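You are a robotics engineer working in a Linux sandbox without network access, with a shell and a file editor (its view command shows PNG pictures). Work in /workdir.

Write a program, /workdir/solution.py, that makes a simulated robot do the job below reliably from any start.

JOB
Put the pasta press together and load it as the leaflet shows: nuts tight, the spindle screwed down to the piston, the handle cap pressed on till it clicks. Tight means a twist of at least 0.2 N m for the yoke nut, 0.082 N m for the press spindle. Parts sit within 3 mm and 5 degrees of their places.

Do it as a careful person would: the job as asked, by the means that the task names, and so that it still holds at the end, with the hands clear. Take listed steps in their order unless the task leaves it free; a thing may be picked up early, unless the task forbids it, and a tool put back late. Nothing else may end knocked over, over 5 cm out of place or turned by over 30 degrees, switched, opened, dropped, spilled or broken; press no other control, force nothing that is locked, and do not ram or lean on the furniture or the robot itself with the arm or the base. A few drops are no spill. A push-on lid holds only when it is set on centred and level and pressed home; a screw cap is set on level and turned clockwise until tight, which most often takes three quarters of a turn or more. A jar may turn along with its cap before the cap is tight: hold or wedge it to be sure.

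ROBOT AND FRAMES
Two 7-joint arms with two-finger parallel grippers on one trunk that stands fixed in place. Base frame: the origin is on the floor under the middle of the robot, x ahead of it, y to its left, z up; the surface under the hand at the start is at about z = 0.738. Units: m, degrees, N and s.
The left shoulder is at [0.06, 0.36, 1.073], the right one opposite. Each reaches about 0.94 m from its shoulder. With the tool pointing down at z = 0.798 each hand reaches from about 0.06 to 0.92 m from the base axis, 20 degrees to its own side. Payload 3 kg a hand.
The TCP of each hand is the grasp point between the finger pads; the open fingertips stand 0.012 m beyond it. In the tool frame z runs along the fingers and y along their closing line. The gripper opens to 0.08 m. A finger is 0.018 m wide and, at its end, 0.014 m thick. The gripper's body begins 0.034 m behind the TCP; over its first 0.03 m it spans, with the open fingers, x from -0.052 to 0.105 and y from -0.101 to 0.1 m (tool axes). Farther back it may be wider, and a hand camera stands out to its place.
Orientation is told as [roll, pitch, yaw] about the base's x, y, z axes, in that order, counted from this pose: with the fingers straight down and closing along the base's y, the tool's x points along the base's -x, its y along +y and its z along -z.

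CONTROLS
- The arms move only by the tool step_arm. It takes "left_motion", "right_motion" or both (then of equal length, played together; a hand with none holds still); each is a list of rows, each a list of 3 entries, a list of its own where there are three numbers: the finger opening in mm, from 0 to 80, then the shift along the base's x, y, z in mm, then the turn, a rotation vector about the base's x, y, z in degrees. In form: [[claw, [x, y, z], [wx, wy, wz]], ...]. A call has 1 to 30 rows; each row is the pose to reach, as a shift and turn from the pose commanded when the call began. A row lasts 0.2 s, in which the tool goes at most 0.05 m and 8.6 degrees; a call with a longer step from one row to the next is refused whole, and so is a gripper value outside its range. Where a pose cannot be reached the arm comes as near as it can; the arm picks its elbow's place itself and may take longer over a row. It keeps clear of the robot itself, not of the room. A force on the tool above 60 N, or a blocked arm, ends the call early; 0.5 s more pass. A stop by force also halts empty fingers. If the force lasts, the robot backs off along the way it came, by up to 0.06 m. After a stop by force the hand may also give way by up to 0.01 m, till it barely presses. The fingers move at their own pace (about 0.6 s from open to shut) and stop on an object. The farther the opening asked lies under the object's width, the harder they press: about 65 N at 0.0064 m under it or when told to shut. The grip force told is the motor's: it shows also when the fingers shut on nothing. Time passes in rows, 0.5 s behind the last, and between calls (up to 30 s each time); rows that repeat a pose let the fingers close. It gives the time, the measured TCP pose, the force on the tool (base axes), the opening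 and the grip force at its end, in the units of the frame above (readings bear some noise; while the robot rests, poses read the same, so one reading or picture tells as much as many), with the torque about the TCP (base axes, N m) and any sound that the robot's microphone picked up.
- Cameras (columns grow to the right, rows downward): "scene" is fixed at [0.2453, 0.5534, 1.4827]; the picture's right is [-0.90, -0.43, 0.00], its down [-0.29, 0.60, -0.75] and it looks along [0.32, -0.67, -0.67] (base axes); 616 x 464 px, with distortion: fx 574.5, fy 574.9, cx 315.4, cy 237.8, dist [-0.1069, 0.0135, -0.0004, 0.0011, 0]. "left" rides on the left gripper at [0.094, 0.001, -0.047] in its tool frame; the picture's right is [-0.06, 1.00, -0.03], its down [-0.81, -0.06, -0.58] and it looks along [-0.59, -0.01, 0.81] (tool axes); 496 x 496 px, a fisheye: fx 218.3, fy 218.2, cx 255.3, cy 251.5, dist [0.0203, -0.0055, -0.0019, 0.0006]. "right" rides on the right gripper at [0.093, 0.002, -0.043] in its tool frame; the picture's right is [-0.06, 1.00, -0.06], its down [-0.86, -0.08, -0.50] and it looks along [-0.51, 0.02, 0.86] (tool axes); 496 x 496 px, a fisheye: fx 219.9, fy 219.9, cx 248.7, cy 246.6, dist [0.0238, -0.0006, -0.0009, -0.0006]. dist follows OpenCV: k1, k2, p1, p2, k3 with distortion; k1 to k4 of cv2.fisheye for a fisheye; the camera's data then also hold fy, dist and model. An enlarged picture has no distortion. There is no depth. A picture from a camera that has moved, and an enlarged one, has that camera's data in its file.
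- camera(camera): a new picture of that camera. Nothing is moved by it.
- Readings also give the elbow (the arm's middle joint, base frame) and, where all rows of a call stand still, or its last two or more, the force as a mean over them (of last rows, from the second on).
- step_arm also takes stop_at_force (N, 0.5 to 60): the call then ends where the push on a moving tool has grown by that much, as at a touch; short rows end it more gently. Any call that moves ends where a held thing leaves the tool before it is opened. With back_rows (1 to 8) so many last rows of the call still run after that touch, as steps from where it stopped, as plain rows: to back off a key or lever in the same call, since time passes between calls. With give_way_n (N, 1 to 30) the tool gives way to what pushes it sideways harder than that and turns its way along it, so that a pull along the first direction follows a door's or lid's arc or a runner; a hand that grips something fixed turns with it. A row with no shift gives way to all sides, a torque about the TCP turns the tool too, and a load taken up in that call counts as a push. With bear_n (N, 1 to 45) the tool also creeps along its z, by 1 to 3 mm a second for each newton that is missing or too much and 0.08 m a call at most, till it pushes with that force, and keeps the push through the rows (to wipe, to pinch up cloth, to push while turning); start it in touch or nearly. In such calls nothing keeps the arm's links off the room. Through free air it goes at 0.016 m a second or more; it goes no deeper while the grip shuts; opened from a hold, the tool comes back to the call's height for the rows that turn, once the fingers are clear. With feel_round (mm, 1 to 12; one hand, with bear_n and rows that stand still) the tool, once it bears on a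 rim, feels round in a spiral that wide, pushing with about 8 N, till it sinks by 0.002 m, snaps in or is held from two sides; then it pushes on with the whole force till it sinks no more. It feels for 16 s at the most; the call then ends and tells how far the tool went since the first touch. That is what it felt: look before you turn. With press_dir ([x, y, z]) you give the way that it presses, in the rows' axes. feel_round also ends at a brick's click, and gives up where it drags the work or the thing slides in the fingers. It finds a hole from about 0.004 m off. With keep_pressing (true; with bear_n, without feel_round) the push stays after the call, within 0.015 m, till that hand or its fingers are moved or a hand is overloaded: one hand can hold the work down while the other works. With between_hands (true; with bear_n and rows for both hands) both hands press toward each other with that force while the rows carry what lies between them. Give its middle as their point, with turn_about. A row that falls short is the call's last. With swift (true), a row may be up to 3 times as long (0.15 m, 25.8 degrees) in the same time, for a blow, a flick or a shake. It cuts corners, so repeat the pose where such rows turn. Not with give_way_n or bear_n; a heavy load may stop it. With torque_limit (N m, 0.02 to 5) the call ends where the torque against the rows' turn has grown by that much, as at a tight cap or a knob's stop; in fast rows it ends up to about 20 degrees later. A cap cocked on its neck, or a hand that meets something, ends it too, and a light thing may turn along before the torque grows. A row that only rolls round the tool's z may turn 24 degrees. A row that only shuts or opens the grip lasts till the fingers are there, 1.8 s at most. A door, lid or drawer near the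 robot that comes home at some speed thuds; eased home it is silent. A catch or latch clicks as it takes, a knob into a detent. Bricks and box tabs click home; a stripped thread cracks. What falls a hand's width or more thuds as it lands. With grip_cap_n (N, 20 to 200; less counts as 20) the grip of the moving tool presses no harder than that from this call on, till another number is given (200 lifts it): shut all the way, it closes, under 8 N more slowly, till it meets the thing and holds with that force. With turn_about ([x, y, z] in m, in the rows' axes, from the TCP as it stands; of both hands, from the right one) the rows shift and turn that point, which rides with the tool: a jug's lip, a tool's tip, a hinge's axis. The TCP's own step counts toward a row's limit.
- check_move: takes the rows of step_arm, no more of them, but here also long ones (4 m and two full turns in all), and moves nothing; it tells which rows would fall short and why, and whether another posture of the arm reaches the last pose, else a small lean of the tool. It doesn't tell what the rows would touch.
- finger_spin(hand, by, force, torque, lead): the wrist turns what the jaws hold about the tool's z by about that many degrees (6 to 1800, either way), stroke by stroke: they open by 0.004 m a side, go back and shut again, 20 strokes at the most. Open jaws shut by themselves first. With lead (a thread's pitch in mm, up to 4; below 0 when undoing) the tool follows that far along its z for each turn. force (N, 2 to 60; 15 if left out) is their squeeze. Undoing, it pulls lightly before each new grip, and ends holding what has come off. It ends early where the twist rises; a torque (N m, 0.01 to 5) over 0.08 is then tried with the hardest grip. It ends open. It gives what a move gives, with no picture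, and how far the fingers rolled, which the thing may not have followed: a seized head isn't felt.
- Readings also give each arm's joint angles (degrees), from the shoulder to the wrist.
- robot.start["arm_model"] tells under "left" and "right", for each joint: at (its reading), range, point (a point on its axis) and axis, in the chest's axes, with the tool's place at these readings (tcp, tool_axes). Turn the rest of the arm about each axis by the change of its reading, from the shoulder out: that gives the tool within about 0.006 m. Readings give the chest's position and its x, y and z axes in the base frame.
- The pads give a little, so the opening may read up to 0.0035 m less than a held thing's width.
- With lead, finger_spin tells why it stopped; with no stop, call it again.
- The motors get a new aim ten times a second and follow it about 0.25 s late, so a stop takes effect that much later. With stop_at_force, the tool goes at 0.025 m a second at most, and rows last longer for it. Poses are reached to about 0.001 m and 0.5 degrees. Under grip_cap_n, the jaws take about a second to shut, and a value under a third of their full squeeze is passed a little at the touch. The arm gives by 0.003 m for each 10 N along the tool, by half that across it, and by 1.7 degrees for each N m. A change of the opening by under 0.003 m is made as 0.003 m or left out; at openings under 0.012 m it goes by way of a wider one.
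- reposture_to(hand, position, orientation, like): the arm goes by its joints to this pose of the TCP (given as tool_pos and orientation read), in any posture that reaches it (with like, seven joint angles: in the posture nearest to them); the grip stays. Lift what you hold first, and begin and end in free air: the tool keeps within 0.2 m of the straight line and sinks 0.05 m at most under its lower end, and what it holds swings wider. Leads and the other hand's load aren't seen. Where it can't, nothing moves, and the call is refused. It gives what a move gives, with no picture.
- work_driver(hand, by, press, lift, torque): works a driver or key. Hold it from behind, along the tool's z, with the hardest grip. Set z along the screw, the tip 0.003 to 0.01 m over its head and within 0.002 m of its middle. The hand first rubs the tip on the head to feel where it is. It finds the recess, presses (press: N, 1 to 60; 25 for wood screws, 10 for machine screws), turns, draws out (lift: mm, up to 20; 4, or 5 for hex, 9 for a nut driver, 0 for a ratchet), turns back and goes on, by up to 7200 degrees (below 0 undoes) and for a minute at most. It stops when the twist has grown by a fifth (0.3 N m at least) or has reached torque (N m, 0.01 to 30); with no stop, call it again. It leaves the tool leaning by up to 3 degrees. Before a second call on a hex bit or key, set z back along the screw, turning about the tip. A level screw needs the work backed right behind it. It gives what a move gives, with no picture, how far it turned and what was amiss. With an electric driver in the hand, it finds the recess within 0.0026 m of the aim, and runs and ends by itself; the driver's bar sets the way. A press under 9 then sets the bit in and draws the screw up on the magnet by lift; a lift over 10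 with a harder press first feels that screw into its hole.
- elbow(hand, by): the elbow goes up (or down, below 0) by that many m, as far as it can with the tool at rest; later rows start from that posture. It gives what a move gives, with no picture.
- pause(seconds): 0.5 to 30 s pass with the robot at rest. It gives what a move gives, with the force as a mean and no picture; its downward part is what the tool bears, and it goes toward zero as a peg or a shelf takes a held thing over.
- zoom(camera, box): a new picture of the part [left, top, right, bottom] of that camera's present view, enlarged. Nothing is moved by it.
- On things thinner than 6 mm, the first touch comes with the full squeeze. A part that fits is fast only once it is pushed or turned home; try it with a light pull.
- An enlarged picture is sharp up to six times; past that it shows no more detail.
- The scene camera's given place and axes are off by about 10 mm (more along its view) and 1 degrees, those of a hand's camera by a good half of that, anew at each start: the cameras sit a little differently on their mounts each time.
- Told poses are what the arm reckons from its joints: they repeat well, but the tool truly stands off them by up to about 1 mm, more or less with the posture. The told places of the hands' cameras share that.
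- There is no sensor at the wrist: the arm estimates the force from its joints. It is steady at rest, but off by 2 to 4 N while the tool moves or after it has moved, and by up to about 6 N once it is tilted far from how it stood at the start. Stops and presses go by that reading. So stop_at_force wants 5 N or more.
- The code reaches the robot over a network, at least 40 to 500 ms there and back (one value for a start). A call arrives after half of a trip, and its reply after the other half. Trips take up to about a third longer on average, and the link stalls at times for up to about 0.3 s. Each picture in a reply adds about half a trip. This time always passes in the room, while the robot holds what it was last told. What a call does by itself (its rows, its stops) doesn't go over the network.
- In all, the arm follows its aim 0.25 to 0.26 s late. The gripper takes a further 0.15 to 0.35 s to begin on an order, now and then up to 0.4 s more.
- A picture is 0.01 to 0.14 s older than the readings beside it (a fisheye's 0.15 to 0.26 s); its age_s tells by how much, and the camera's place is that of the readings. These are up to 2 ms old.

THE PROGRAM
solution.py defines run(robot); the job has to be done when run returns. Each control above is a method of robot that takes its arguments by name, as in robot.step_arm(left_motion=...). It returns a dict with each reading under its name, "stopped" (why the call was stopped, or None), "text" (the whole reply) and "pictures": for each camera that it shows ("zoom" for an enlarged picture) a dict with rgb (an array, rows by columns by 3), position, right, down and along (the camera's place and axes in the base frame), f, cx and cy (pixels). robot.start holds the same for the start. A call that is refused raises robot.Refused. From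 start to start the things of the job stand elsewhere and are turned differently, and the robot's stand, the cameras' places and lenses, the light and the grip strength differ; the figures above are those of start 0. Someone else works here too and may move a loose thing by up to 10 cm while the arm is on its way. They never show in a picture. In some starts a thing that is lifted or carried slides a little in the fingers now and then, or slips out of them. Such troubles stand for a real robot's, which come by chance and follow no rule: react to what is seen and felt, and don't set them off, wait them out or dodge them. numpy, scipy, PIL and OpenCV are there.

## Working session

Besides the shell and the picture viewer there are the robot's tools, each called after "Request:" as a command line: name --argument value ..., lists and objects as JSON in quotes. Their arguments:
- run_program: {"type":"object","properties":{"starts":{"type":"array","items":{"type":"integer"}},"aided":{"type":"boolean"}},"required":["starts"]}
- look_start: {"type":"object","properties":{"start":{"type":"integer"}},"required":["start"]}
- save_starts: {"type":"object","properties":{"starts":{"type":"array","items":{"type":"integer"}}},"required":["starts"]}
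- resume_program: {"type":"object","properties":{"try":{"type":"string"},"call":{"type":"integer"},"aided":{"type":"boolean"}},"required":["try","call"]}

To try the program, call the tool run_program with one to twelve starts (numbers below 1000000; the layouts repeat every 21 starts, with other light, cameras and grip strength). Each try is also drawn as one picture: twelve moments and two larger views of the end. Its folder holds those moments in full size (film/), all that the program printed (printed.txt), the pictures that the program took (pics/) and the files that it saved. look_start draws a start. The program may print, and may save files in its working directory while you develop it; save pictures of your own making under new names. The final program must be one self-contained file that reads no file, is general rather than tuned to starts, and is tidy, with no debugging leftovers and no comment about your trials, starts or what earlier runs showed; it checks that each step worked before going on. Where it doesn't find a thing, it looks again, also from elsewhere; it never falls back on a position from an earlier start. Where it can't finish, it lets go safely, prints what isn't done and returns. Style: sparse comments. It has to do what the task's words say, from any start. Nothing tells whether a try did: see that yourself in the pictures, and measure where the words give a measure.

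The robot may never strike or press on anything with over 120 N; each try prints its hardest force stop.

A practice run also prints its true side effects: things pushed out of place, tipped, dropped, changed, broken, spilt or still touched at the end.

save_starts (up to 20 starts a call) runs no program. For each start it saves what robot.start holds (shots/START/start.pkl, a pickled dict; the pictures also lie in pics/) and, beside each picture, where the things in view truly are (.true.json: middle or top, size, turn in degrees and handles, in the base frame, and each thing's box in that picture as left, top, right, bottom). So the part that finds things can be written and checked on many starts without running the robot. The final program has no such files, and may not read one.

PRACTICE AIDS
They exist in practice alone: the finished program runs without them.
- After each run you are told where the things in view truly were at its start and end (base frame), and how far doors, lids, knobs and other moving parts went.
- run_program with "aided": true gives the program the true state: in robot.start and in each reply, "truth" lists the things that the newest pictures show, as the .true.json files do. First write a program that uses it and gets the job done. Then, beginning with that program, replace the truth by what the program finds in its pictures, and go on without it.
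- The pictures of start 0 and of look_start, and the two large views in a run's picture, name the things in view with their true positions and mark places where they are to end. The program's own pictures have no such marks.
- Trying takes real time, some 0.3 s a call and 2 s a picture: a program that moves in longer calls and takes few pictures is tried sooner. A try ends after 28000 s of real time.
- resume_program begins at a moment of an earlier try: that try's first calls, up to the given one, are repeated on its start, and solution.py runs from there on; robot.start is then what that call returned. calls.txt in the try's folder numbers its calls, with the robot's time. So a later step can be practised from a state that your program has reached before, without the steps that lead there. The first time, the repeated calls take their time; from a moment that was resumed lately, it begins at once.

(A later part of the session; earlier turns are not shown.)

```bash
cd /workdir && cat src/e_body.py
```

```text
# ---------------------------------------------------------------- reach and clearance

class Bench:
    """The table and all that is on it."""

    def __init__(self, table, stand, board, parts):
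        self.table, self.stand, self.board, self.parts = table, stand, board, parts
        self.grid = Grid((0.28, stand.pos[1] - 0.65), (1.12, stand.pos[1] + 0.65), 4 * MM)
        self.clutter = self.bare = None
        self.snags = []

    @property
    def things(self):
        return [self.stand, self.board, *self.parts]

    def without(self, *gone, added=()):
        bench = copy.copy(self)
        bench.parts = [p for p in self.parts if p not in gone] + list(added)
        return bench

    def leaflet(self, floor, heights):
        """Heights of the plane that leans behind the stand, of which the pictures show only a band."""
        x, y = np.moveaxis(floor[..., :2] - self.stand.pos[:2], -1, 0)
        band = (heights > 20 * MM) & (x > 0.12) & (np.abs(y) < 0.4)
        if band.sum() < 50:
            return np.full(heights.shape, -1.0)
        terms = np.column_stack([np.ones(band.sum()), y[band], heights[band]])
        plane = np.array([np.median(x[band] - 0.5 * heights[band]), -np.tan(np.radians(self.stand.yaw - 90)), 0.5])
        for soft in (10 * MM, 3 * MM):
            plane = least_squares(lambda p: terms @ p - x[band], plane, loss='cauchy', f_scale=soft).x
        left, right = np.percentile(y[band][np.abs(terms @ plane - x[band]) < 5 * MM], (99.5, 0.5))
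        return np.where((y < left + 0.02) & (y > right - 0.02), (x - plane[0] - plane[1] * y) / max(plane[2], 0.1), -1)

    def map_clutter(self, heights):
        """Notes the bare table, and the distance from whatever is no part of the press."""
        floor = self.grid.points(self.table)
        leaflet = self.leaflet(floor, heights)
        gap = np.min([thing.distance(floor) for thing in self.things], axis=0)
        shaded = (gap < 40 * MM) | (np.linalg.norm(floor - self.stand.pos, axis=-1) < 0.27)
        heights[(shaded & (heights < 45 * MM)) | (gap < 16 * MM) | (self.stand.distance(floor) < 40 * MM)] = 0
        bare = ndimage.binary_fill_holes(ndimage.binary_closing(heights == 0, iterations=12))
        self.bare = ndimage.binary_erosion(bare, iterations=8)
        heights = np.where(leaflet > -0.12, leaflet + 6 * MM, heights)
        heights[heights < 12 * MM] = -1
        self.clutter = ndimage.distance_transform_edt(np.minimum(heights, 0.29)[..., None] < np.arange(0, 0.4, 6 * MM),
                                                      sampling=(4 * MM, 4 * MM, 6 * MM)).astype(np.float32)

    def room(self, points, radii=0.0, beneath=True, enough=50 * MM):
        """How much room balls have."""
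        level = np.clip(np.rint((points[..., 2] - self.table) / (6 * MM)).astype(int), 0, self.clutter.shape[2] - 1)
        radii = np.broadcast_to(radii, level.shape)
        room = np.minimum(self.clutter[(*self.grid.cell(points), level)] + 4 * MM - radii, enough)
        for thing in self.things:
            offset = points - thing.middle
            near = np.einsum('...k,...k', offset, offset) < (1.1 * thing.reach + radii + room) ** 2
            if near.any():
                room[near] = np.minimum(room[near], thing.distance(points[near], beneath) - radii[near])
        return room


def balls(start, end, count, radius):
    return np.column_stack([np.linspace(start, end, count), np.full(count, radius)]) * MM


ARM_SPAN = 0.7135
REST = np.array([0.33, 0.5, 1.15])
FINGER = np.array([(x, y, 8.5, 4.5) for x in (-5.5, 5.5) for y in (3.5, 10.5)]
                  + [(0, 7, 2, 9), (0, 7, -8, 9), (0, 14, -22, 13)]) * MM
PALM = np.vstack([balls((x, -91, -46), (x, 91, -46), 14, 14) for x in (-7, 7)]
                 + [balls((-41, y, -58), (-41, y, -82), 3, 14) for y in (-8, 8)]
                 + [balls((x, 45, -125), (x, 67, -122), 2, 24) for x in (-13, 13)]
                 + [balls((0, -80, -66), (0, 80, -66), 10, 26), balls((0, -77, -88), (0, 77, -88), 9, 30),
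                    balls((30, 0, -103), (85, 0, -76), 7, 10), balls((0, 0, -128), (0, 0, -248), 6, 46)])
WRIST = np.vstack([balls((0, -9, 0), (0, 85, 0), 6, 54), balls((30, 0, 0), (58, 0, 0), 2, 54)])
FOREARM = np.vstack([balls((-40, 88, 0), (-140, 70, 0), 5, 44), balls((-175, 35, 0), (-215, 5, 0), 2, 62),
                     balls((-260, 0, 0), (-340, 0, 0), 3, 64)])


def hand_balls(arm, opening):
    """Balls that fill the hand, those of the fingers first."""
    finger = FINGER + (0, opening / 2, 0, 0)
    camera = arm.bracket[0] / MM - 14 * arm.bracket[1][:, 2]
    return np.vstack([finger, finger * (1, -1, 1, 1), PALM, balls(camera - (0, 9, 0), camera + (0, 9, 0), 2, 24)])


def placed(ball_rows, origins, axes):
    return origins[..., None, :] + ball_rows[:, :3] @ np.swapaxes(axes, -1, -2)


def dot(a, b):
    return (a * b).sum(axis=-1, keepdims=True)


def arm_frames(arm, pos, axes):
    """The wrist's middle and the axes of wrist and forearm, elbow up, for stacks of tool poses."""
    pointing = axes[..., 2]
    flange = pos - 0.207 * pointing
    forearm = (flange - arm.shoulder) * [1, 1, 0]
    radial = np.cross(pointing, unit(np.cross(UP, forearm)))
    for _ in range(4):
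        outward = unit(forearm - pointing * dot(forearm, pointing) + radial * np.maximum(0.35 - dot(forearm, radial), 0))
        wrist = flange - 0.088 * outward
        line_out = wrist - arm.shoulder
        span = np.linalg.norm(line_out, axis=-1, keepdims=True)
        bend = np.arccos(np.clip((span ** 2 + 0.3928 ** 2 - 0.3266 ** 2) / (2 * 0.3928 * span), -1, 1)) + 0.21
        forearm = unit(line_out) * np.cos(bend) - unit(np.cross(line_out, np.cross(UP, line_out))) * np.sin(bend)
    hinge = np.cross(outward, pointing)
    return wrist, *(np.stack([x, -arm.sign * hinge, np.cross(x, hinge)], axis=-1) for x in (outward, forearm))


def stretch(arm, pos, axes):
    return np.linalg.norm(arm_frames(arm, pos, axes)[0] - arm.shoulder, axis=-1)


def within_reach(arm, pos, axes):
    """The position drawn in toward the shoulder as far as the arm's length asks."""
    inward = unit(at_height(arm.shoulder - pos, 0))
    for _ in range(4):
        pos = pos + inward * max(0.0, stretch(arm, pos, axes) - ARM_SPAN - 1.5 * MM)
    return pos


def wrist_angles(arm, pos, axes, frames=None):
    """How far the last joint is from the middle of its range, and about how far the forearm is twisted."""
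    wrist, wrist_axes, forearm_axes = frames or arm_frames(arm, pos, axes)
    back = np.einsum('ni,nij->nj', -axes[:, :, 0], wrist_axes)
    normal = unit(np.cross(UP, wrist - arm.shoulder))
    aside, under = (dot(axes[:, :, 2], way)[:, 0] for way in (normal, np.cross(normal, forearm_axes[:, :, 0])))
    return (np.abs(wrap(45 - np.degrees(np.arctan2(back[:, 1], back[:, 0])))),
            np.degrees(np.arctan2(np.maximum(np.abs(aside) - 0.1, 0), np.maximum(under, 0) + 0.01)))


def underside(arm, axes):
    """How far the hand's lowest point, but for the fingers, lies under the TCP."""
    hand = hand_balls(arm, 0)[2 * len(FINGER):]
    return (hand[:, 3] - axes[..., 2, :] @ hand[:, :3].T).max(axis=-1)


def body_room(bench, arm, pos, axes, opening, sway=0.0):
    """The room of each ball of hand, wrist and swaying forearm, for stacks of tool poses."""
    wrist, wrist_axes, forearm_axes = arm_frames(arm, pos, axes)
    bodies = ((hand_balls(arm, opening), pos, axes), (WRIST, wrist, wrist_axes), (FOREARM + (0, 0, 0, sway), wrist, forearm_axes))
    return bench.room(np.concatenate([placed(*body) for body in bodies], axis=1),
                      np.concatenate([body[0][:, 3] for body in bodies]))


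def pose_costs(bench, arm, pos, axes, opening, rise):
    """How awkward each pose is, with the way up from it; infinite where it cannot be used."""
    wrist, wrist_axes, forearm_axes = arm_frames(arm, pos, axes)
    span = np.maximum(np.linalg.norm(wrist - arm.shoulder, axis=1), stretch(arm, pos + rise * UP, axes))
    roll, twisted = wrist_angles(arm, pos, axes, (wrist, wrist_axes, forearm_axes))
    flex = dot(wrist_axes[:, :, 0], forearm_axes[:, :, 0])[:, 0]
    costs = (50 * np.maximum(span - 0.67, 0) + np.maximum(roll - 110, 0) / 12 + roll / 300
             + 8 * np.maximum(0.3 - flex, 0) + np.maximum(twisted - 35, 0) / 10)
    for spot, closing in bench.snags:
        costs += 8 * (np.linalg.norm((pos - spot)[:, :2], axis=1) < 15 * MM) * (axes[:, :, 1] @ closing) ** 8
    usable = ((span < ARM_SPAN) & (np.linalg.norm((wrist - arm.shoulder)[:, :2], axis=1) > 0.24) & (roll < 142) & (flex > -0.3)
              & (twisted < 78) & (np.minimum(pos[:, 2] - underside(arm, axes), wrist[:, 2] - 0.13) > bench.table + 3.5 * MM))
    for point in (pos, wrist):
        usable &= np.linalg.norm((point - REST * (1, -arm.sign, 1))[:, :2], axis=1) > 0.31
    costs[~usable] = np.inf
    if usable.any():
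        room = body_room(bench, arm, pos[usable], axes[usable], opening) / MM
        fingers, rest = (part.min(axis=1) for part in np.hsplit(room, [2 * len(FINGER)]))
        costs[usable] += np.where((fingers > 1) & (rest > 4), 12 / np.maximum(fingers + 2, 1) + 80 / np.maximum(rest, 1), np.inf)
    return costs
```

```bash
cd /workdir && cat src/f_plan.py
```

```text
# ---------------------------------------------------------------- planning

# Per kind: the width between the jaws, and how far over the foot the fingertips end.
GRIPS = {'die': (48, 7), 'barrel': (50, 76), 'dough': (38, 50), 'piston': (41, 23.5), 'pillar': (18, 112),
         'yoke': (36, 3), 'nut': (30, 4), 'spindle': (28, 81), 'handle': (24, 3), 'cap': (22, 4)}
# Per kind that can lie on its side: how far from the foot it is gripped then, and at what lean it drops upright.
SIDE_GRIPS = {'die': ([8], 35), 'barrel': ([84, 50], 0), 'dough': ([54, 35], 0), 'piston': ([23], 18), 'nut': ([8], 35),
              'pillar': ([104, 120, 85, 66, 47, 28, 12], 0), 'spindle': ([89, 62, 35], 0), 'cap': ([8], 25)}
# In the leaflet's order: what the part goes on to, where along the stand, the foot's height on entering, when let go
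# and when home, and how much higher it may be let go.
Step = namedtuple('Step', 'kind guide x entry down home slack', defaults=[2.5])
STEPS = [Step('die', 'stand', 0, DECK, 74, 74),
         Step('barrel', 'stand', 0, 92, DECK, DECK),
         Step('dough', 'barrel', 0, 180, 135, 90, 10),
         Step('piston', 'barrel', 0, 180, 160.5, 160, 14),
         Step('pillar', 'rods', -ROD_X, ROD_TOP, 92, DECK, 30),
         Step('pillar', 'rods', ROD_X, ROD_TOP, 92, DECK, 30),
         Step('yoke', 'rods', 0, ROD_TOP, 212, 212),
         Step('nut', 'rods', -ROD_X, ROD_TOP, 238, 230.5),
         Step('nut', 'rods', ROD_X, ROD_TOP, 238, 230.5),
         Step('spindle', 'yoke', 0, 238, 224, 198.5),
         Step('handle', 'spindle', 0, 322, 296.5, 296.5),
         Step('cap', 'handle', 0, 322, 314, 312.5)]
SCREWED = ('nut', 'spindle')
AWKWARD, REGRIP = 25, 35
Route = namedtuple('Route', 'cost hold taken put')
NO_ROUTE = Route(np.inf, None, None, None)


def symmetric_axes(thing, step):
    """The thing's axes, turned by the angles that make no difference."""
    return turn(np.outer(np.arange(0, 360, 360 if thing.lying else 180 if thing.shape.long else step), UP)) @ thing.axes


class Hold:
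    """A way to hold a part: the tool tilted about its closing line, at a site along the part."""

    def __init__(self, arm, kind, scale, tilt=0, site=0):
        self.arm, self.kind, self.tilt, self.site = arm, kind, tilt, site
        width, tips = GRIPS[kind]
        self.width = (16 if kind == 'handle' and site else width) * scale
        self.opening = self.width + 16 * MM
        lean = np.radians(abs(tilt))
        self.point = np.array([site * scale, 0, tips * scale + (12 * np.cos(lean) + 9 * np.sin(lean)) * MM])
        self.axes = turn([0, tilt, 0]) @ FINGERS_DOWN
        if tips < 10 or kind == 'spindle':
            self.point[:2] -= 7 * MM * self.axes[:2, 2]
        self.cost = abs(tilt) / 3 + bool(tilt) + (site / 25) ** 2

    def pose(self, foot, part_axes):
        return foot + part_axes @ self.point, part_axes @ self.axes

    def costs(self, bench, foot, choices, rise):
        return pose_costs(bench, self.arm, *self.pose(foot, choices), self.opening, rise)

    def easiest(self, bench, thing, rise=40 * MM, step=5):
        """The least cost of holding the thing where it is, and its axes that go with that."""
        choices = symmetric_axes(thing, step)
        costs = self.costs(bench, thing.pos, choices, rise)
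        return costs.min(), choices[costs.argmin()]


class SideHold(Hold):
    """A way to hold a part that lies on its side: the tool tilted from its top end, the camera either way."""

    def __init__(self, arm, kind, scale, tilt, yaw, height):
        super().__init__(arm, kind, scale)
        self.width = 2 * scale * max(s.half[0] for s in SHAPES[kind].solids if abs(s.middle[2] - height) < s.half[2])
        self.opening = self.width + 14 * MM
        self.axes = turn([0, -tilt, 0]) @ yawed(yaw) @ FINGERS_DOWN
        tips = np.abs(self.axes[0]) @ (9, 0, 12) * MM
        self.point = np.array([min(0, self.width / 2 - tips - 2.5 * MM), 0, height * scale])
        if self.width > 20 * MM:
            self.point -= 4 * MM * self.axes[:, 2]
        self.cost = abs(min(tilt, 180 - tilt) - 58) / 10 + 3 * (height != SIDE_GRIPS[kind][0][0])
        hand = hand_balls(arm, self.width)[2 * len(FINGER):]
        self.room = (Thing(kind, scale, np.zeros(3)).distance(placed(hand, self.point, self.axes), False) - hand[:, 3]).min()


@functools.cache
def side_holds(arms, kind, scale):
    ways = [SideHold(arm, kind, scale, tilt, yaw, height)
            for arm in arms for tilt in range(34, 147, 8) for yaw in (0, 180) for height in SIDE_GRIPS[kind][0]]
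    return sorted((hold for hold in ways if hold.room > 0), key=lambda hold: hold.cost)


@functools.cache
def holds(arms, kind, scale, tilts=range(-40, 41, 5)):
    """The ways to hold a part that keep the hand off the table, the plainest first."""
    sites = {'yoke': (0, 45, -45), 'handle': (0, 45, -45, 68, -68)}
    ways = [Hold(arm, kind, scale, tilt, site) for arm in arms for tilt in tilts for site in sites.get(kind, [0])]
    return sorted((h for h in ways if h.point[2] - underside(h.arm, h.axes) > 3.5 * MM), key=lambda h: h.cost)


@functools.cache
def upturned_holds(arms, kind, scale):
    ways = [copy.copy(hold) for hold in holds(arms, kind, scale)]
    for hold in ways:
        hold.point, hold.axes = at_height(hold.point, SHAPES[kind].height * scale - hold.point[2]), turn([180, 0, 0]) @ hold.axes
    return ways


def ways_to_hold(arms, part):
    return (side_holds if part.lying else upturned_holds if part.slant else holds)(arms, part.kind, part.scale)


def seated(stand, step, height):
    return Thing(step.kind, stand.scale, stand.world([step.x, 0, height]), stand.axes)


def hover(step):
    """The height from which the camera sees past the held part to what it goes on to."""
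    return step.entry + (30 if step.kind == 'yoke' else 12)


def mounting(bench, step):
    """A function that tells what it costs to mount a part with a given hold, and with which axes."""
    goal = seated(bench.stand, step, step.down)
    rise = (hover(step) - step.down) * goal.scale
    goals = [(0, goal)]
    if step.kind == 'handle':
        square = next(part for part in bench.parts if part.kind == 'spindle')
        goals = [(extra, goal.moved(goal.pos, yawed(extra) @ square.axes)) for extra in (0, 90)]

    @functools.cache
    def cost(hold):
        if hold.site or (hold.tilt and step.kind in SCREWED):
            return np.inf, None
        if step.kind not in SCREWED:
            ways = [(extra, *hold.easiest(bench, there, rise)) for extra, there in goals]
            return min(((extra + least, axes) for extra, least, axes in ways), key=first)
        choices = symmetric_axes(goal, 10)
        costs = hold.costs(bench, goal.pos, choices, rise)
        swept = np.max([np.roll(costs, k) for k in range(-6, 7)], axis=0)
        return swept.min(), choices[swept.argmin()]
    return cost


def way_out(bench, part):
    """The shortest level shift that frees a part from under the stand, or None."""
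    rim = part.rim
    if bench.stand.distance(rim).min() > 3 * MM or bench.stand.local(part.middle)[2] > DECK:
        return np.zeros(3)
    ways = turn(np.outer(part.yaw + np.arange(0, 360, 30), UP))[:, :, 0]
    least = min(3 * MM, bench.room(rim, beneath=False).min() - 0.5 * MM)
    for length in np.arange(5, 160, 5) * MM:
        ways = [w for w in ways if bench.room(rim + w * length, beneath=False).min() > least]
        for way in ways:
            if bench.stand.distance(rim + way * length).min() > 6 * MM:
                return way * length
    return None


def route(bench, ways, part, use=None, step=5):
    """The cheapest way to pick a part up and, without letting go, to use it."""
    best = NO_ROUTE
    for hold in ways if way_out(bench, part) is not None else ():
        if hold.cost < best.cost:
            cost, taken = hold.easiest(bench, part, step=step)
            if hold.cost + cost < best.cost:
                more, put = use(hold) if use else (0, None)
                best = min(best, Route(hold.cost + cost + more, hold, taken, put), key=first)
    return best


def free_spots(bench, part):
    """Places on the bare table where the part could stand for a while, the handiest first."""
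    middle = at_height((0.52, bench.stand.pos[1] / 2), bench.table)
    spots = Grid(middle - (0.14, 0.36, 0), middle + (0.16, 0.36, 0), 0.02).points(bench.table).reshape(-1, 3)
    ranked = []
    for yaw in range(0, 360 if part.lying else 180 if part.shape.long else 1, 30):
        model = part.tipped(np.zeros(3), yaw, part.slant)
        rim = spots[:, None] + model.rim[::2]
        room = bench.room(rim, enough=0.11).min(axis=1) * bench.bare[bench.grid.cell(rim)].all(axis=1)
        ranked += [(0.2 * apart(s, middle) - r, model.moved(s + model.pos)) for s, r in zip(spots, room) if r > 20 * MM]
    chosen = []
    for _, there in sorted(ranked, key=first):
        if all(apart(there.middle, c.middle) > 0.05 or abs(wrap(there.yaw - c.yaw)) > 40 for c in chosen):
            chosen.append(there)
            yield there


def picks_of(bench, ways, part):
    return sorted((way for hold in ways if (way := route(bench, [hold], part)).cost < np.inf), key=first)


def relay(bench, picks, spots, onward):
    """The cheapest route to one of the spots, with what it costs to go on from there, and that spot."""
    best = (np.inf, NO_ROUTE, None)
    for rank, there in enumerate(itertools.islice(spots, 40) if picks else ()):
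        if picks[0].cost + rank / 2 + 8 >= best[0]:
            break
        more = onward(there) + rank / 2
        for pick in picks:
            if pick.cost + more < best[0]:
                cost, put = pick.hold.easiest(bench, there)
                best = min(best, (pick.cost + cost + more, pick._replace(cost=pick.cost + cost + more, put=put), there), key=first)
    return best[1:]


def plan_righting(bench, arms, part, picks):
    """A route that stands a lying part up on a free spot, or first lays it down the right way round for that."""
    spots = [part.tipped(spot.pos, 0, SIDE_GRIPS[part.kind][1])
             for spot in itertools.islice(free_spots(bench, part.moved(part.pos, np.eye(3))), 12)]
    plan = relay(bench, picks, spots, lambda there: 0)
    if plan[0].cost < 45 or not spots:
        return plan
    stand_up = functools.cache(lambda hold: (min(hold.easiest(bench, spot, step=15)[0] for spot in spots), None))
    ways = [hold for hold in side_holds(arms, part.kind, part.scale) if hold.cost < 2 and hold.axes[2, 2] < 0]
    detour = relay(bench, picks, free_spots(bench, part), lambda there: 20 + route(bench, ways, there, stand_up).cost)
    return min(plan, detour, key=lambda choice: choice[0].cost)


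# A push on a part: at which site along it, in which direction against its axis, and how far.
Push = namedtuple('Push', 'site angle length')
Stroke = namedtuple('Stroke', 'cost start way axes')
LEANS = [np.zeros(3)] + [yawed(k) @ (angle, 0, 0) for angle in (4, 9, 16, 25) for k in range(0, 360, 45)]


def pushes_on(part):
    if not (part.shape.long or part.lying):
        return [Push(0, angle, length * MM) for length in (34, 14) for angle in range(0, 360, 20)]
    end = round(0.4 * part.shape.height) if part.lying else 62
    return ([Push(0, angle, length * MM) for length in (34, 14) for angle in range(0, 360, 90)]
            + [Push(site, angle, 0.36 * end * MM) for site in (end, -end) for angle in (90, 270)])


def site_on(part, site):
    return part.middle + yawed(part.yaw)[:, 0] * site * part.scale


def pushed(part, push, share=1.0):
    """Where a push leaves the part; pushed off its middle, it swings about its other end."""
    way = yawed(part.yaw + push.angle) @ (push.length * share, 0, 0)
    if not push.site:
        return part.moved(part.pos + way)
    pivot = site_on(part, -push.site)
    spin = yawed(heading(part.middle + way / 2 - pivot) - heading(part.middle - pivot))
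    return part.moved(pivot + spin @ (part.pos - pivot), spin @ part.axes)


def first_touch(part, push, shaft, table):
    """Where the foot of a pillar with this axis is when it meets the part."""
    ahead, radius = yawed(part.yaw + push.angle)[:, 0], 9 * part.scale
    if part.lying:
        extent, height = part.shape.radius if push.angle % 180 else part.shape.height / 2, part.shape.radius
    else:
        across = part.shape.long and push.angle % 180
        extent = (8 if part.kind == 'handle' and push.site else GRIPS[part.kind][0] / 2) if across else part.shape.radius
        height = 2 * part.shape.solids[0].half[2]
    extent += max(0.0, shaft @ ahead / shaft[2]) * height
    foot = site_on(part, push.site) - ahead * (extent * part.scale + radius)
    return at_height(foot, table + 3.5 * MM + radius * np.hypot(*shaft[:2]))


def room_for(bench, part, push):
    """How much room a part has after a push; none if it meets something on the way."""
    room = bench.room(np.array([pushed(part, push, share).rim for share in (0, 0.3, 0.6, 0.9, 1.1)]), beneath=False).min(axis=1)
    clear = room[1:].min() >= min(5 * MM, room[0] - 0.2 * MM) and bench.bare[bench.grid.cell(pushed(part, push).middle)]
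    return max(room[-1], 5 * MM) * clear


def plan_stroke(bench, hold, part, push):
    """How a held pillar can make a push."""
    ahead = yawed(part.yaw + push.angle)[:, 0]
    way = ahead * push.length
    best = Stroke(30, None, way, None)
    room = room_for(bench, part, push)
    for lean in LEANS if room else ():
        lean = yawed(heading(ahead)) @ lean
        shaft = turn(lean) @ UP
        overhang = max(0.0, shaft @ ahead) * (1 if part.lying else part.shape.height / part.shape.radius)
        cost = np.linalg.norm(lean) / 3 + 20 * overhang + 0.02 / room
        if cost + 3 >= best.cost or (overhang > 0.1 and part.shape.height > 30 and not part.lying):
            continue
        start = first_touch(part, push, shaft, bench.table)
        feet = np.array([start - 5 * MM * ahead, start + way, start + way / 2])
        tight = bench.room(feet[:, None] + np.arange(0, 0.2, 0.008)[:, None] * shaft, 9 * part.scale, beneath=False).min() / MM
        choices = turn(lean) @ turn(np.outer(np.arange(0, 360, 15), UP))
        costs = np.full(len(choices), cost + 10 / tight if tight > 2 else np.inf)
        for foot in (feet[0], feet[1], feet[0] + 0.09 * shaft):
            left = costs < best.cost
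            if left.any():
                costs[left] += hold.costs(bench, foot, choices[left], 0) / 3
        for k in np.flatnonzero(costs < best.cost):
            pos, axes = hold.pose(start, choices[k])
            costs[k] += 6 * bench.stand.hides(pos + axes @ hold.arm.bracket[0], part.rim).mean()
        best = min(best, Stroke(costs.min(), start, way, choices[costs.argmin()]), key=first)
    return best if best.start is not None else best._replace(cost=np.inf)


def can_grip(bench, arms, part):
    choices = symmetric_axes(part, 15)
    for arm in arms:
        ways = [hold for hold in ways_to_hold(arms, part) if hold.arm is arm and hold.tilt % 10 == 0]
        pos, axes = (np.concatenate(stack) for stack in zip(*(hold.pose(part.pos, choices) for hold in ways)))
        costs = pose_costs(bench, arm, pos, axes, ways[0].opening, 40 * MM) + np.repeat([h.cost for h in ways], len(choices))
        if costs.min() < AWKWARD - 3:
            return way_out(bench, part) is not None
    return False


def hidden_by(stand, part):
    """How far (mm) a part has to go to come out beside the stand or from under it."""
    aside, ahead, _ = stand.local(part.middle)
    return max(0, min(160 - abs(aside), 50 - ahead if part.reach > 60 * MM else 160))


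def plan_raking(bench, arms, part, rakes, budget):
    """Holds of a pillar and pushes that bring a part to where it can be gripped; rakes tells what each hold costs."""
    order = itertools.count()
    queues, reached, tried = defaultdict(list), set(), Counter()

    def cell(thing, size):
        return *np.rint((thing.middle - part.middle)[:2] / (size * MM)), round(thing.yaw / (0.7 * size))

    def note(plans, here):
        for push in pushes_on(here):
            there = pushed(here, push)
            guess = min(plans.values(), key=first)[0] + 0.7 * hidden_by(bench.stand, there)
            if cell(there, 13) not in reached and room_for(bench, here, push):
                heapq.heappush(queues[cell(there, 40)], (guess, next(order), plans, here, push))

    note({hold: (cost, []) for hold, cost in rakes.items()}, part)
    while budget and any(queues.values()):
        region = min((r for r in queues if queues[r]), key=lambda r: queues[r][0][0] + 6 * tried[r])
        plans, here, push = heapq.heappop(queues[region])[2:]
        there = pushed(here, push)
        if cell(there, 13) in reached:
            continue
        budget -= 1
        tried[region] += 1
        least, cheapest = min(plans.values(), key=first)
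        onward = {}
        for hold, plan in plans.items():
            cost, strokes = min(plan, (least + REGRIP, cheapest), key=first)
            onward[hold] = (cost + 8 + plan_stroke(bench, hold, here, push).cost, strokes + [(hold, push)])
        least, cheapest = min(onward.values(), key=first)
        if least < np.inf:
            if can_grip(bench, arms, there):
                log('raking budget left', budget, least)  # dev
                return cheapest
            reached.add(cell(there, 13))
            note(onward, there)
    return None


def raking_works(bench, arms, part, plan):
    for hold, push in plan:
        if plan_stroke(bench, hold, part, push).cost == np.inf:
            return False
        part = pushed(part, push)
    return can_grip(bench, arms, part)


def hindrances(bench, arms, part, plan, movable):
    """Those of the movable parts that have to go before a part can be raked out and gripped."""
    gone = list(movable)
    for other in sorted(movable, key=lambda o: -apart(o.pos, part.pos)):
        rest = [o for o in gone if o is not other]
        if raking_works(bench.without(*rest), arms, part, plan):
            gone = rest
    return gone
```

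```bash
cd /workdir && cat src/g_work.py
```

```text
# ---------------------------------------------------------------- looking, picking and carrying

# For the left hand: place against the stand, yaw and lean.
SURVEY = [(-0.20, 0.27, 0, (0, 0)), (-0.02, 0.30, -100, (15, 0)), (0.03, 0.25, -175, (0, 0)), (0.03, 0.06, -170, (0, 0)),
          (-0.10, 0.10, -90, (25, 0)), (-0.16, 0.10, -90, (-22, 0)), (-0.15, 0.05, 0, (0, 25)), (-0.20, 0.12, 0, (0, -15)),
          (-0.12, 0.10, 70, (0, 0))]
# How a load may have slid (mm) or swung (degrees) between the pads.
SLIPS = [(drop, 0) for drop in (0, 6, 12, 18, -6)] + [(0, angle) for angle in (7, -7, 14, -14, 22, -22)]
TOUCH, SNAG = 7, 18


class Worker:
    """Both arms at the bench: surveys it, and picks up, carries and sets down parts."""

    def __init__(self, robot):
        self.readings = dict(robot.start, sounds='')
        self.arms = tuple(Arm(robot, self.readings, side) for side in ('left', 'right'))
        self.bench = None
        self.surveyed, self.mounted, self.astray, self.touches = [], [], [], []
        self.load = self.hold = self.grip = None

    def loose(self, kind=None):
        return [p for p in self.bench.parts if p not in self.mounted and kind in (None, p.kind)]

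    def others(self, *without):
        """What can hide a thing from the camera."""
        things = self.bench.without(self.load, *without).things
        return [t for t in things if t not in without] + ([self.carried()] if self.load and self.load not in without else [])

    def park(self, arm):
        rest = REST * (1, arm.sign, 1)
        if np.linalg.norm(arm.pos - rest) > 0.02:
            self.arm = arm
            self.travel(rest, attitude(0))

    def work_with(self, arm):
        for other in self.arms:
            if other is not arm:
                self.park(other)
        self.arm = arm

    def room_along(self, rows, sway=0.0):
        bench = self.bench.without(self.load)
        room = body_room(bench, self.arm, *stacked(rows), max(self.arm.claw, self.arm.read('opening')), sway).min()
        if self.load:
            room = min(room, bench.room(np.array([self.load_rim(row) for row in rows])).min())
        return room

    def hanging(self, axes):
        """How far hand and load reach under the TCP."""
        load = -self.load_rim((np.zeros(3), axes))[:, 2].min() if self.load else 0
        return max(underside(self.arm, axes), 12 * MM, load)

    def way_to(self, pos, axes, start=None):
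        """Rows within the arm's reach, at a pace that suits the load and keeping it upright where the wrist can."""
        arm = self.arm
        stride = (45 if not self.load else 15 if self.load.kind == 'dough' else 35) * MM
        for upright in (bool(self.load), False):
            rows = arm.path((arm.pos if start is None else start, arm.axes), (pos, axes), stride, upright)
            rows = [(within_reach(arm, p, a), a) for p, a in rows]
            if not upright or wrist_angles(arm, *stacked(rows))[1].max() < 70:
                return rows

    def cross(self, pos, axes):
        """Goes up, and across to over a pose at a height where nothing is in the way."""
        arm = self.arm
        height = max(arm.pos[2], pos[2])
        if self.bench:
            floor = self.bench.table + max(self.hanging(a) for _, a in self.way_to(pos, axes))
            height = max(height, floor + (0.02 if apart(arm.pos, pos) < 0.07 else 0.06 if self.load else 0.15))
        sway = min(40, np.linalg.norm(turn_of(axes @ arm.axes.T))) * MM
        while True:
            across = self.way_to(at_height(pos, height), axes, at_height(arm.pos, height))
            if not self.bench or height > floor + 0.38 or self.room_along(across, sway) > 22 * MM:
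                break
            height += 0.02
        self.glide(self.way_to(at_height(arm.pos, height), arm.axes))
        steep = min(-a[2, 2] for _, a in across) < 0.88
        for stop in across[8:-3:7] * bool(steep) + across[-1:]:
            rows = self.way_to(*stop)
            self.glide(rows + rows[-1:])
            if self.bench:
                arm.raise_elbow()

    def travel(self, pos, axes, claw=None):
        try:
            self.cross(pos, axes)
            if claw is not None:
                self.arm.claw = claw
            self.glide(self.way_to(pos, axes))
        except Blocked:
            if self.bench:
                self.bench.snags.append((pos, axes[:, 1]))
            raise

    def follow(self, rows, **options):
        stopped = self.arm.follow(rows, **options)
        if 'left the tool' in str(stopped):
            raise Trouble('a part slipped out of the fingers')
        return bool(stopped)

    def glide(self, rows):
        """Follows rows that should touch nothing, warily where the room is tight."""
        wary = {'stop_at_force': SNAG} if self.bench and self.room_along(rows) < 9 * MM else {}
        if self.follow(rows, **wary):
            raise Blocked(f'the {self.arm.side} arm was stopped on its way')

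    def feel(self, rows, force=TOUCH):
        """Follows rows until a touch, and tells whether there was one."""
        return self.follow(rows + rows[-1:] * 2, stop_at_force=force, free=False)

    def rise(self, height):
        """Goes straight up, stepping aside from whatever catches."""
        arm, top = self.arm, self.arm.pos[2] + height
        for _ in range(6):
            goal = within_reach(arm, at_height(arm.pos, top), arm.axes)
            if not self.feel(arm.path((arm.pos, arm.axes), (goal, arm.axes), 5 * MM), SNAG):
                return
            force = arm.read('contact_force')
            aside = np.hypot(*force[:2]) < 5 and not self.load
            arm.nudge(0.2 * MM * force + aside * 5 * MM * unit(at_height(arm.pos - self.bench.stand.pos, 0)))
        raise Trouble(f'the {arm.side} hand is caught')

    # Looking

    def look_down(self, pos, axes):
        while self.bench and self.room_along([(within_reach(self.arm, pos, axes), axes)]) < 30 * MM:
            pos = pos + 0.02 * UP
        self.travel(pos, axes)
        if not self.load and self.arm.claw < 80 * MM:
            self.arm.set_claw(80 * MM)

    def tour(self, arm, centre):
        self.work_with(arm)
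        views = []
        for ahead, aside, yaw, lean in SURVEY:
            axes = attitude(arm.sign * yaw, (arm.sign * lean[0], lean[1], 0))
            self.look_down(centre + [ahead, arm.sign * aside, 0.345], axes)
            views.append(arm.overview())
        return views

    def circle(self, centre, middle, radius):
        """Pictures of a ball from all round a place on the table."""
        if not self.load:
            self.work_with(min(self.arms, key=lambda arm: apart(arm.shoulder, centre) - 0.05 * (arm is self.arm)))
        views = []
        for yaw in self.arm.sign * np.array([60, -15, -95, -170]) + heading(centre - self.arm.shoulder):
            axes = attitude(yaw)
            self.look_down(centre + 0.02 * axes[:, 0] + 0.29 * UP, axes)
            views.append(self.arm.zoom(middle, radius))
        return views

    def survey(self):
        centre = spot_stand([arm.lens for arm in self.arms], 0.738)
        views, heights = [], []
        for arm in self.arms:
            own = self.tour(arm, centre)
            arm.mount, height = calibrate(own, centre[2])
            views += own
            heights.append(height)
        table = np.mean(heights)
        stand = find_stand(views, centre, table)
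        if stand.score < 0.2:
            raise Trouble('the stand is nowhere to be seen')
        kinds = [step.kind for step in STEPS]
        for ahead, aside in ((0.08, 0), (0.05, 0.25), (0.05, -0.25), (-0.2, -0.2), (-0.2, 0.2), (None, None)):
            parts = find_parts(kinds, views, around(stand), table, [stand])
            if len(parts) == len(kinds):
                break
            if ahead is None:
                raise Trouble('some parts are nowhere to be seen')
            views += self.circle(stand.pos + (ahead, aside, 0.04), stand.pos + (ahead, aside, 0.07), 0.19)
        board = find_board(views, table, [stand] + [part for part in parts if part.kind in ON_BOARD])
        self.bench, self.surveyed = Bench(table, stand, board, parts), views
        self.bench.map_clutter(relief(views, self.bench.grid, table))
        log('SURVEY', table * 1e3, stand.pos * 1e3, stand.scale * 1e5, stand.score, [(t.kind, round(float(t.score), 2)) for t in parts])  # dev

    def sight(self, part, reach=6):
        """Corrects a part's place by a fresh picture, and tells whether it is there."""
        view = self.arm.zoom(part.middle, part.reach + (14 + reach) * MM)
        seen = fit(part, [view], level_ways(part), reach, self.others(part))
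        log('sight', part.kind, (seen.pos - part.pos)[:2] / MM, wrap(seen.yaw - part.yaw), seen.score, likeness(seen, [view], self.bench.table, self.others(part)))  # dev
        if seen.score < 0.55 * LOOKS[part.kind].fit:
            return False
        part.pos, part.axes = seen.pos, seen.axes
        return True

    def take_stock(self, views, grid):
        """Notes where the views show the loose parts now, and looks closely at what may be a missing one."""
        loose = [part for part in self.loose() if part is not self.load and (part in self.astray or not part.slant)]
        found = find_parts([part.kind for part in loose], views, grid, self.bench.table, [self.bench.stand] + self.mounted)
        pairs = [(apart(part.pos, seen.pos), part, seen) for part in loose for seen in found if seen.kind == part.kind]
        matched = {}
        for distance, part, seen in sorted(pairs, key=lambda pair: 0.02 if pair[1] in self.astray else pair[0]):
            if part not in matched and seen not in matched.values() and (distance < 0.004 or seen.score > 0.7):
                log('stock', part.kind, (seen.pos - part.pos) / MM, seen.score)  # dev
                matched[part] = seen
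                part.pos, part.axes = seen.pos, seen.axes
        for part in list(self.astray):
            bench = self.bench.without(self.load, *self.astray)
            for thing, spot in [(part, part.pos)] * (part in matched) + new_sights(part, views, self.surveyed, grid, bench):
                seen = resting_pose(thing, spot, self.circle(spot, thing.middle, thing.reach + 25 * MM), bench)
                log('FOUND', part.kind, seen.slant, seen.middle * 1e3, seen.yaw, thing.score, seen.score)  # dev
                if seen.score > (0.45 if seen.lying else 0.55):
                    part.pos, part.axes = seen.pos, seen.axes
                    self.astray.remove(part)
                    break

    def search(self):
        """Looks for the parts that are not where they were: close by, then all over the bench."""
        for part in list(self.astray):
            centre = at_height(part.middle, self.bench.table)
            views = self.circle(centre, centre + 0.03 * UP, 0.19)
            self.take_stock(views, Grid(centre - 0.22, centre + 0.22, 1.5 * MM))
            for arm in self.arms:
                if part in self.astray and not self.load:
                    views += self.tour(arm, self.bench.stand.pos)
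                    self.take_stock(views, around(self.bench.stand))
        if self.astray:
            raise Trouble(f'the {self.astray[0].kind} is nowhere to be seen')

    def miss(self, part):
        self.astray.append(part)
        raise Trouble(f'the {part.kind} is not where it was')

    # Holding

    def carried(self, pose=None):
        pos, axes = pose or self.arm.measured()
        axes = axes @ self.grip.axes.T
        return self.load.moved(pos - axes @ self.grip.point, axes)

    def load_rim(self, pose):
        """Points round the load, which sags when it is held off its middle."""
        rim = self.carried(pose).rim
        return rim - UP * np.linalg.norm(rim - pose[0], axis=1, keepdims=True) * 0.2 * bool(self.hold.site)

    def note_grip(self, seen):
        """Notes how the load truly sits in the hand; hold stays as it was planned."""
        pos, axes = self.arm.measured()
        self.grip = copy.copy(self.hold)
        self.grip.point, self.grip.axes = (pos - seen.pos) @ seen.axes, seen.axes.T @ axes

    def rows_through(self, part_axes, *legs):
        """Rows that take the load's foot through places, each with its stride in mm."""
        rows = [(self.arm.pos, self.arm.axes)]
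        for foot, stride in legs:
            rows += self.arm.path(rows[-1], self.grip.pose(foot, part_axes), stride * MM)
        return rows[1:]

    def take_hold(self, part, way):
        hold, arm = way.hold, way.hold.arm
        log('PICK', part.kind, way.cost, arm.side, hold.tilt, hold.site, part.pos * 1e3)  # dev
        self.work_with(arm)
        part.axes = way.taken
        pos, axes = hold.pose(part.pos, part.axes)
        above = UP * (part.rim[:, 2].max() - pos[2] + 35 * MM)
        roomy = body_room(self.bench, arm, (pos + above)[None], axes[None], 80 * MM).min() > 9 * MM
        self.travel(pos + above, axes, 80 * MM if roomy else hold.opening)
        if not self.sight(part, 3 if part.slant else 6) and not part.slant:
            self.miss(part)
        pos, axes = hold.pose(part.pos, part.axes)
        arm.claw = hold.opening
        arm.move(within_reach(arm, pos + above, axes), axes, rest=3)
        if self.feel(arm.path((arm.pos, arm.axes), (pos, axes), 5 * MM), 10) and arm.pos[2] > pos[2] + 2 * MM:
            self.bench.snags.append((pos, axes[:, 1]))
            self.miss(part)
        opening = arm.pinch_softly(hold.width) if part.kind == 'dough' else arm.set_claw(0, rows=5)
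        log('opening', opening / MM, hold.width / MM)  # dev
        if not -5 * MM < opening - hold.width < 2.5 * MM:
            arm.set_claw(hold.opening, rows=3)
            self.miss(part)
        self.load, self.hold, self.touches = part, hold, [0]
        pos, axes = arm.measured()
        self.note_grip(part.moved(part.pos + axes[:, 1] * ((pos - part.pos) @ axes[:, 1])))

    def pick_up(self, part, way):
        self.take_hold(part, way)
        arm, out = self.arm, way_out(self.bench.without(part), part)
        if out is not None and out.any():
            self.rise(3 * MM)
            self.glide(arm.path((arm.pos, arm.axes), (arm.pos + out, arm.axes), 5 * MM))
        self.rise(50 * MM)
        if part.kind == 'dough':
            self.inspect_load()

    def holding(self):
        arm = self.arm
        return abs(arm.read('opening') - self.hold.width) < 6 * MM and (arm.read('grip_force') > 1 or arm.squeeze() > 0.45)

    def inspect_load(self):
        """Measures how the load sits in the fingers."""
        self.arm.come_to_rest()
        if not self.holding():
            raise Trouble('a part slipped out of the fingers')
        pos, axes = self.arm.measured()
        guess = self.carried()
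        shape, side = guess.shape, axes[:, 1]
        spots = [(x, 0, 12) for x in (-55, 0, 55)] if shape.long else [(0, 0, z) for z in {10, max(10, shape.height - 20)}]
        ways = [shift(UP, 1.5), swing(side, 0.6 * max(shape.height, shape.radius) + 20, 1.5)]
        if guess.kind == 'dough':
            views, enough = [self.arm.zoom(guess.middle, guess.reach + 10 * MM)], 0.85
        else:
            views, enough = [self.arm.zoom(guess.world(spot), (shape.breadth + 18) * guess.scale) for spot in spots], 0.55
            ways += [shift(unit(np.cross(side, UP)), 3), shift(side, 1)]
        fits = []
        for drop, angle in SLIPS:
            spin = turn(side * angle)
            slipped = guess.moved(pos + spin @ (guess.pos - pos) - drop * MM * UP, spin @ guess.axes)
            fits.append(fit(slipped, views, ways, 4, self.others(self.load), pos))
        seen = max(fits, key=lambda thing: thing.score + 0.03 * (thing is fits[0]))
        log('in hand', guess.kind, (seen.pos - guess.pos) @ axes / MM, (turn_of(seen.axes @ guess.axes.T) @ axes)[1], seen.score, fits.index(seen))  # dev
        if seen.score > enough * LOOKS[guess.kind].fit:
            self.note_grip(seen)

    def hand_over(self):
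        """Passes an upturned load to the other hand, which takes it by its top."""
        giver, part = self.arm, self.load
        taker = next(arm for arm in self.arms if arm is not giver)
        hold = Hold(taker, part.kind, part.scale)
        place, axes = np.array([0.46, 0, self.bench.table + 0.3]), attitude(70 * giver.sign, (-90 * giver.sign, 0, 0))
        self.travel(place, axes)
        self.inspect_load()
        held = self.carried()
        spin = 0 if part.shape.long else heading(held.axes.T @ giver.axes[:, 1])
        pos, axes = max((hold.pose(held.pos, held.axes @ yawed(spin + k)) for k in (0, 180)), key=lambda pose: pose[1][:, 0] @ (-1, 0, 1))
        self.arm, self.load, taker.claw = taker, None, hold.opening
        try:
            self.travel(pos - 60 * MM * axes[:, 2], axes)
            self.feel(taker.path((taker.pos, taker.axes), (pos, axes), 5 * MM), 10)
            taken = abs(taker.set_claw(0, rows=5) - hold.width) < 5 * MM
            free = giver if taken else taker
            free.set_claw(hold.opening, rows=3)
            free.move(free.pos - 0.1 * free.axes[:, 2], stride=15 * MM)
            self.park(free)
        finally:
            self.arm, self.load = giver, part
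        if taken:
            self.arm, self.hold = taker, hold
            self.note_grip(held)
            part.axes = np.eye(3)

    def let_go(self):
        there = self.carried()
        part, self.load = self.load, None
        part.pos, part.axes = there.pos, there.axes if there.slant else yawed(there.yaw)
        self.arm.set_claw(self.hold.opening, rows=4)
        self.rise(max(25 * MM, part.rim[:, 2].max() - self.arm.pos[2] + 30 * MM))

    def has_landed(self, there, axes):
        """Whether the load touched as high as it was picked up or touched before, or else is seen to have slid."""
        excess = (self.arm.measured()[0] - self.hold.pose(there.pos, axes)[0])[2]
        if any(excess < earlier + 4 * MM for earlier in self.touches):
            return True
        self.touches.append(excess)
        self.inspect_load()
        return self.carried().pos[2] < there.pos[2] + 4 * MM

    def set_down(self, there, axes):
        part = self.load
        log('SET DOWN', part.kind, there.pos * 1e3)  # dev
        self.travel(*self.grip.pose(there.pos + 45 * MM * UP, axes))
        if not self.hold.site:
            self.inspect_load()
        overshoot = (0.7 if part.kind == 'dough' else 8) * MM
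        self.feel(self.rows_through(axes, (there.pos + 4 * MM * UP, 4), (there.pos - overshoot * UP, 1)), 6)
        log('foot', (self.carried().pos - there.pos) / MM)  # dev
        if not self.has_landed(there, axes):
            self.bench.bare[self.bench.grid.cell(there.rim)] = False
            raise Trouble(f'the {part.kind} could not be set down')
        self.let_go()
        part.pos[2] = there.pos[2] if part.slant else self.bench.table
        if not self.sight(part, reach=9):
            self.miss(part)
```

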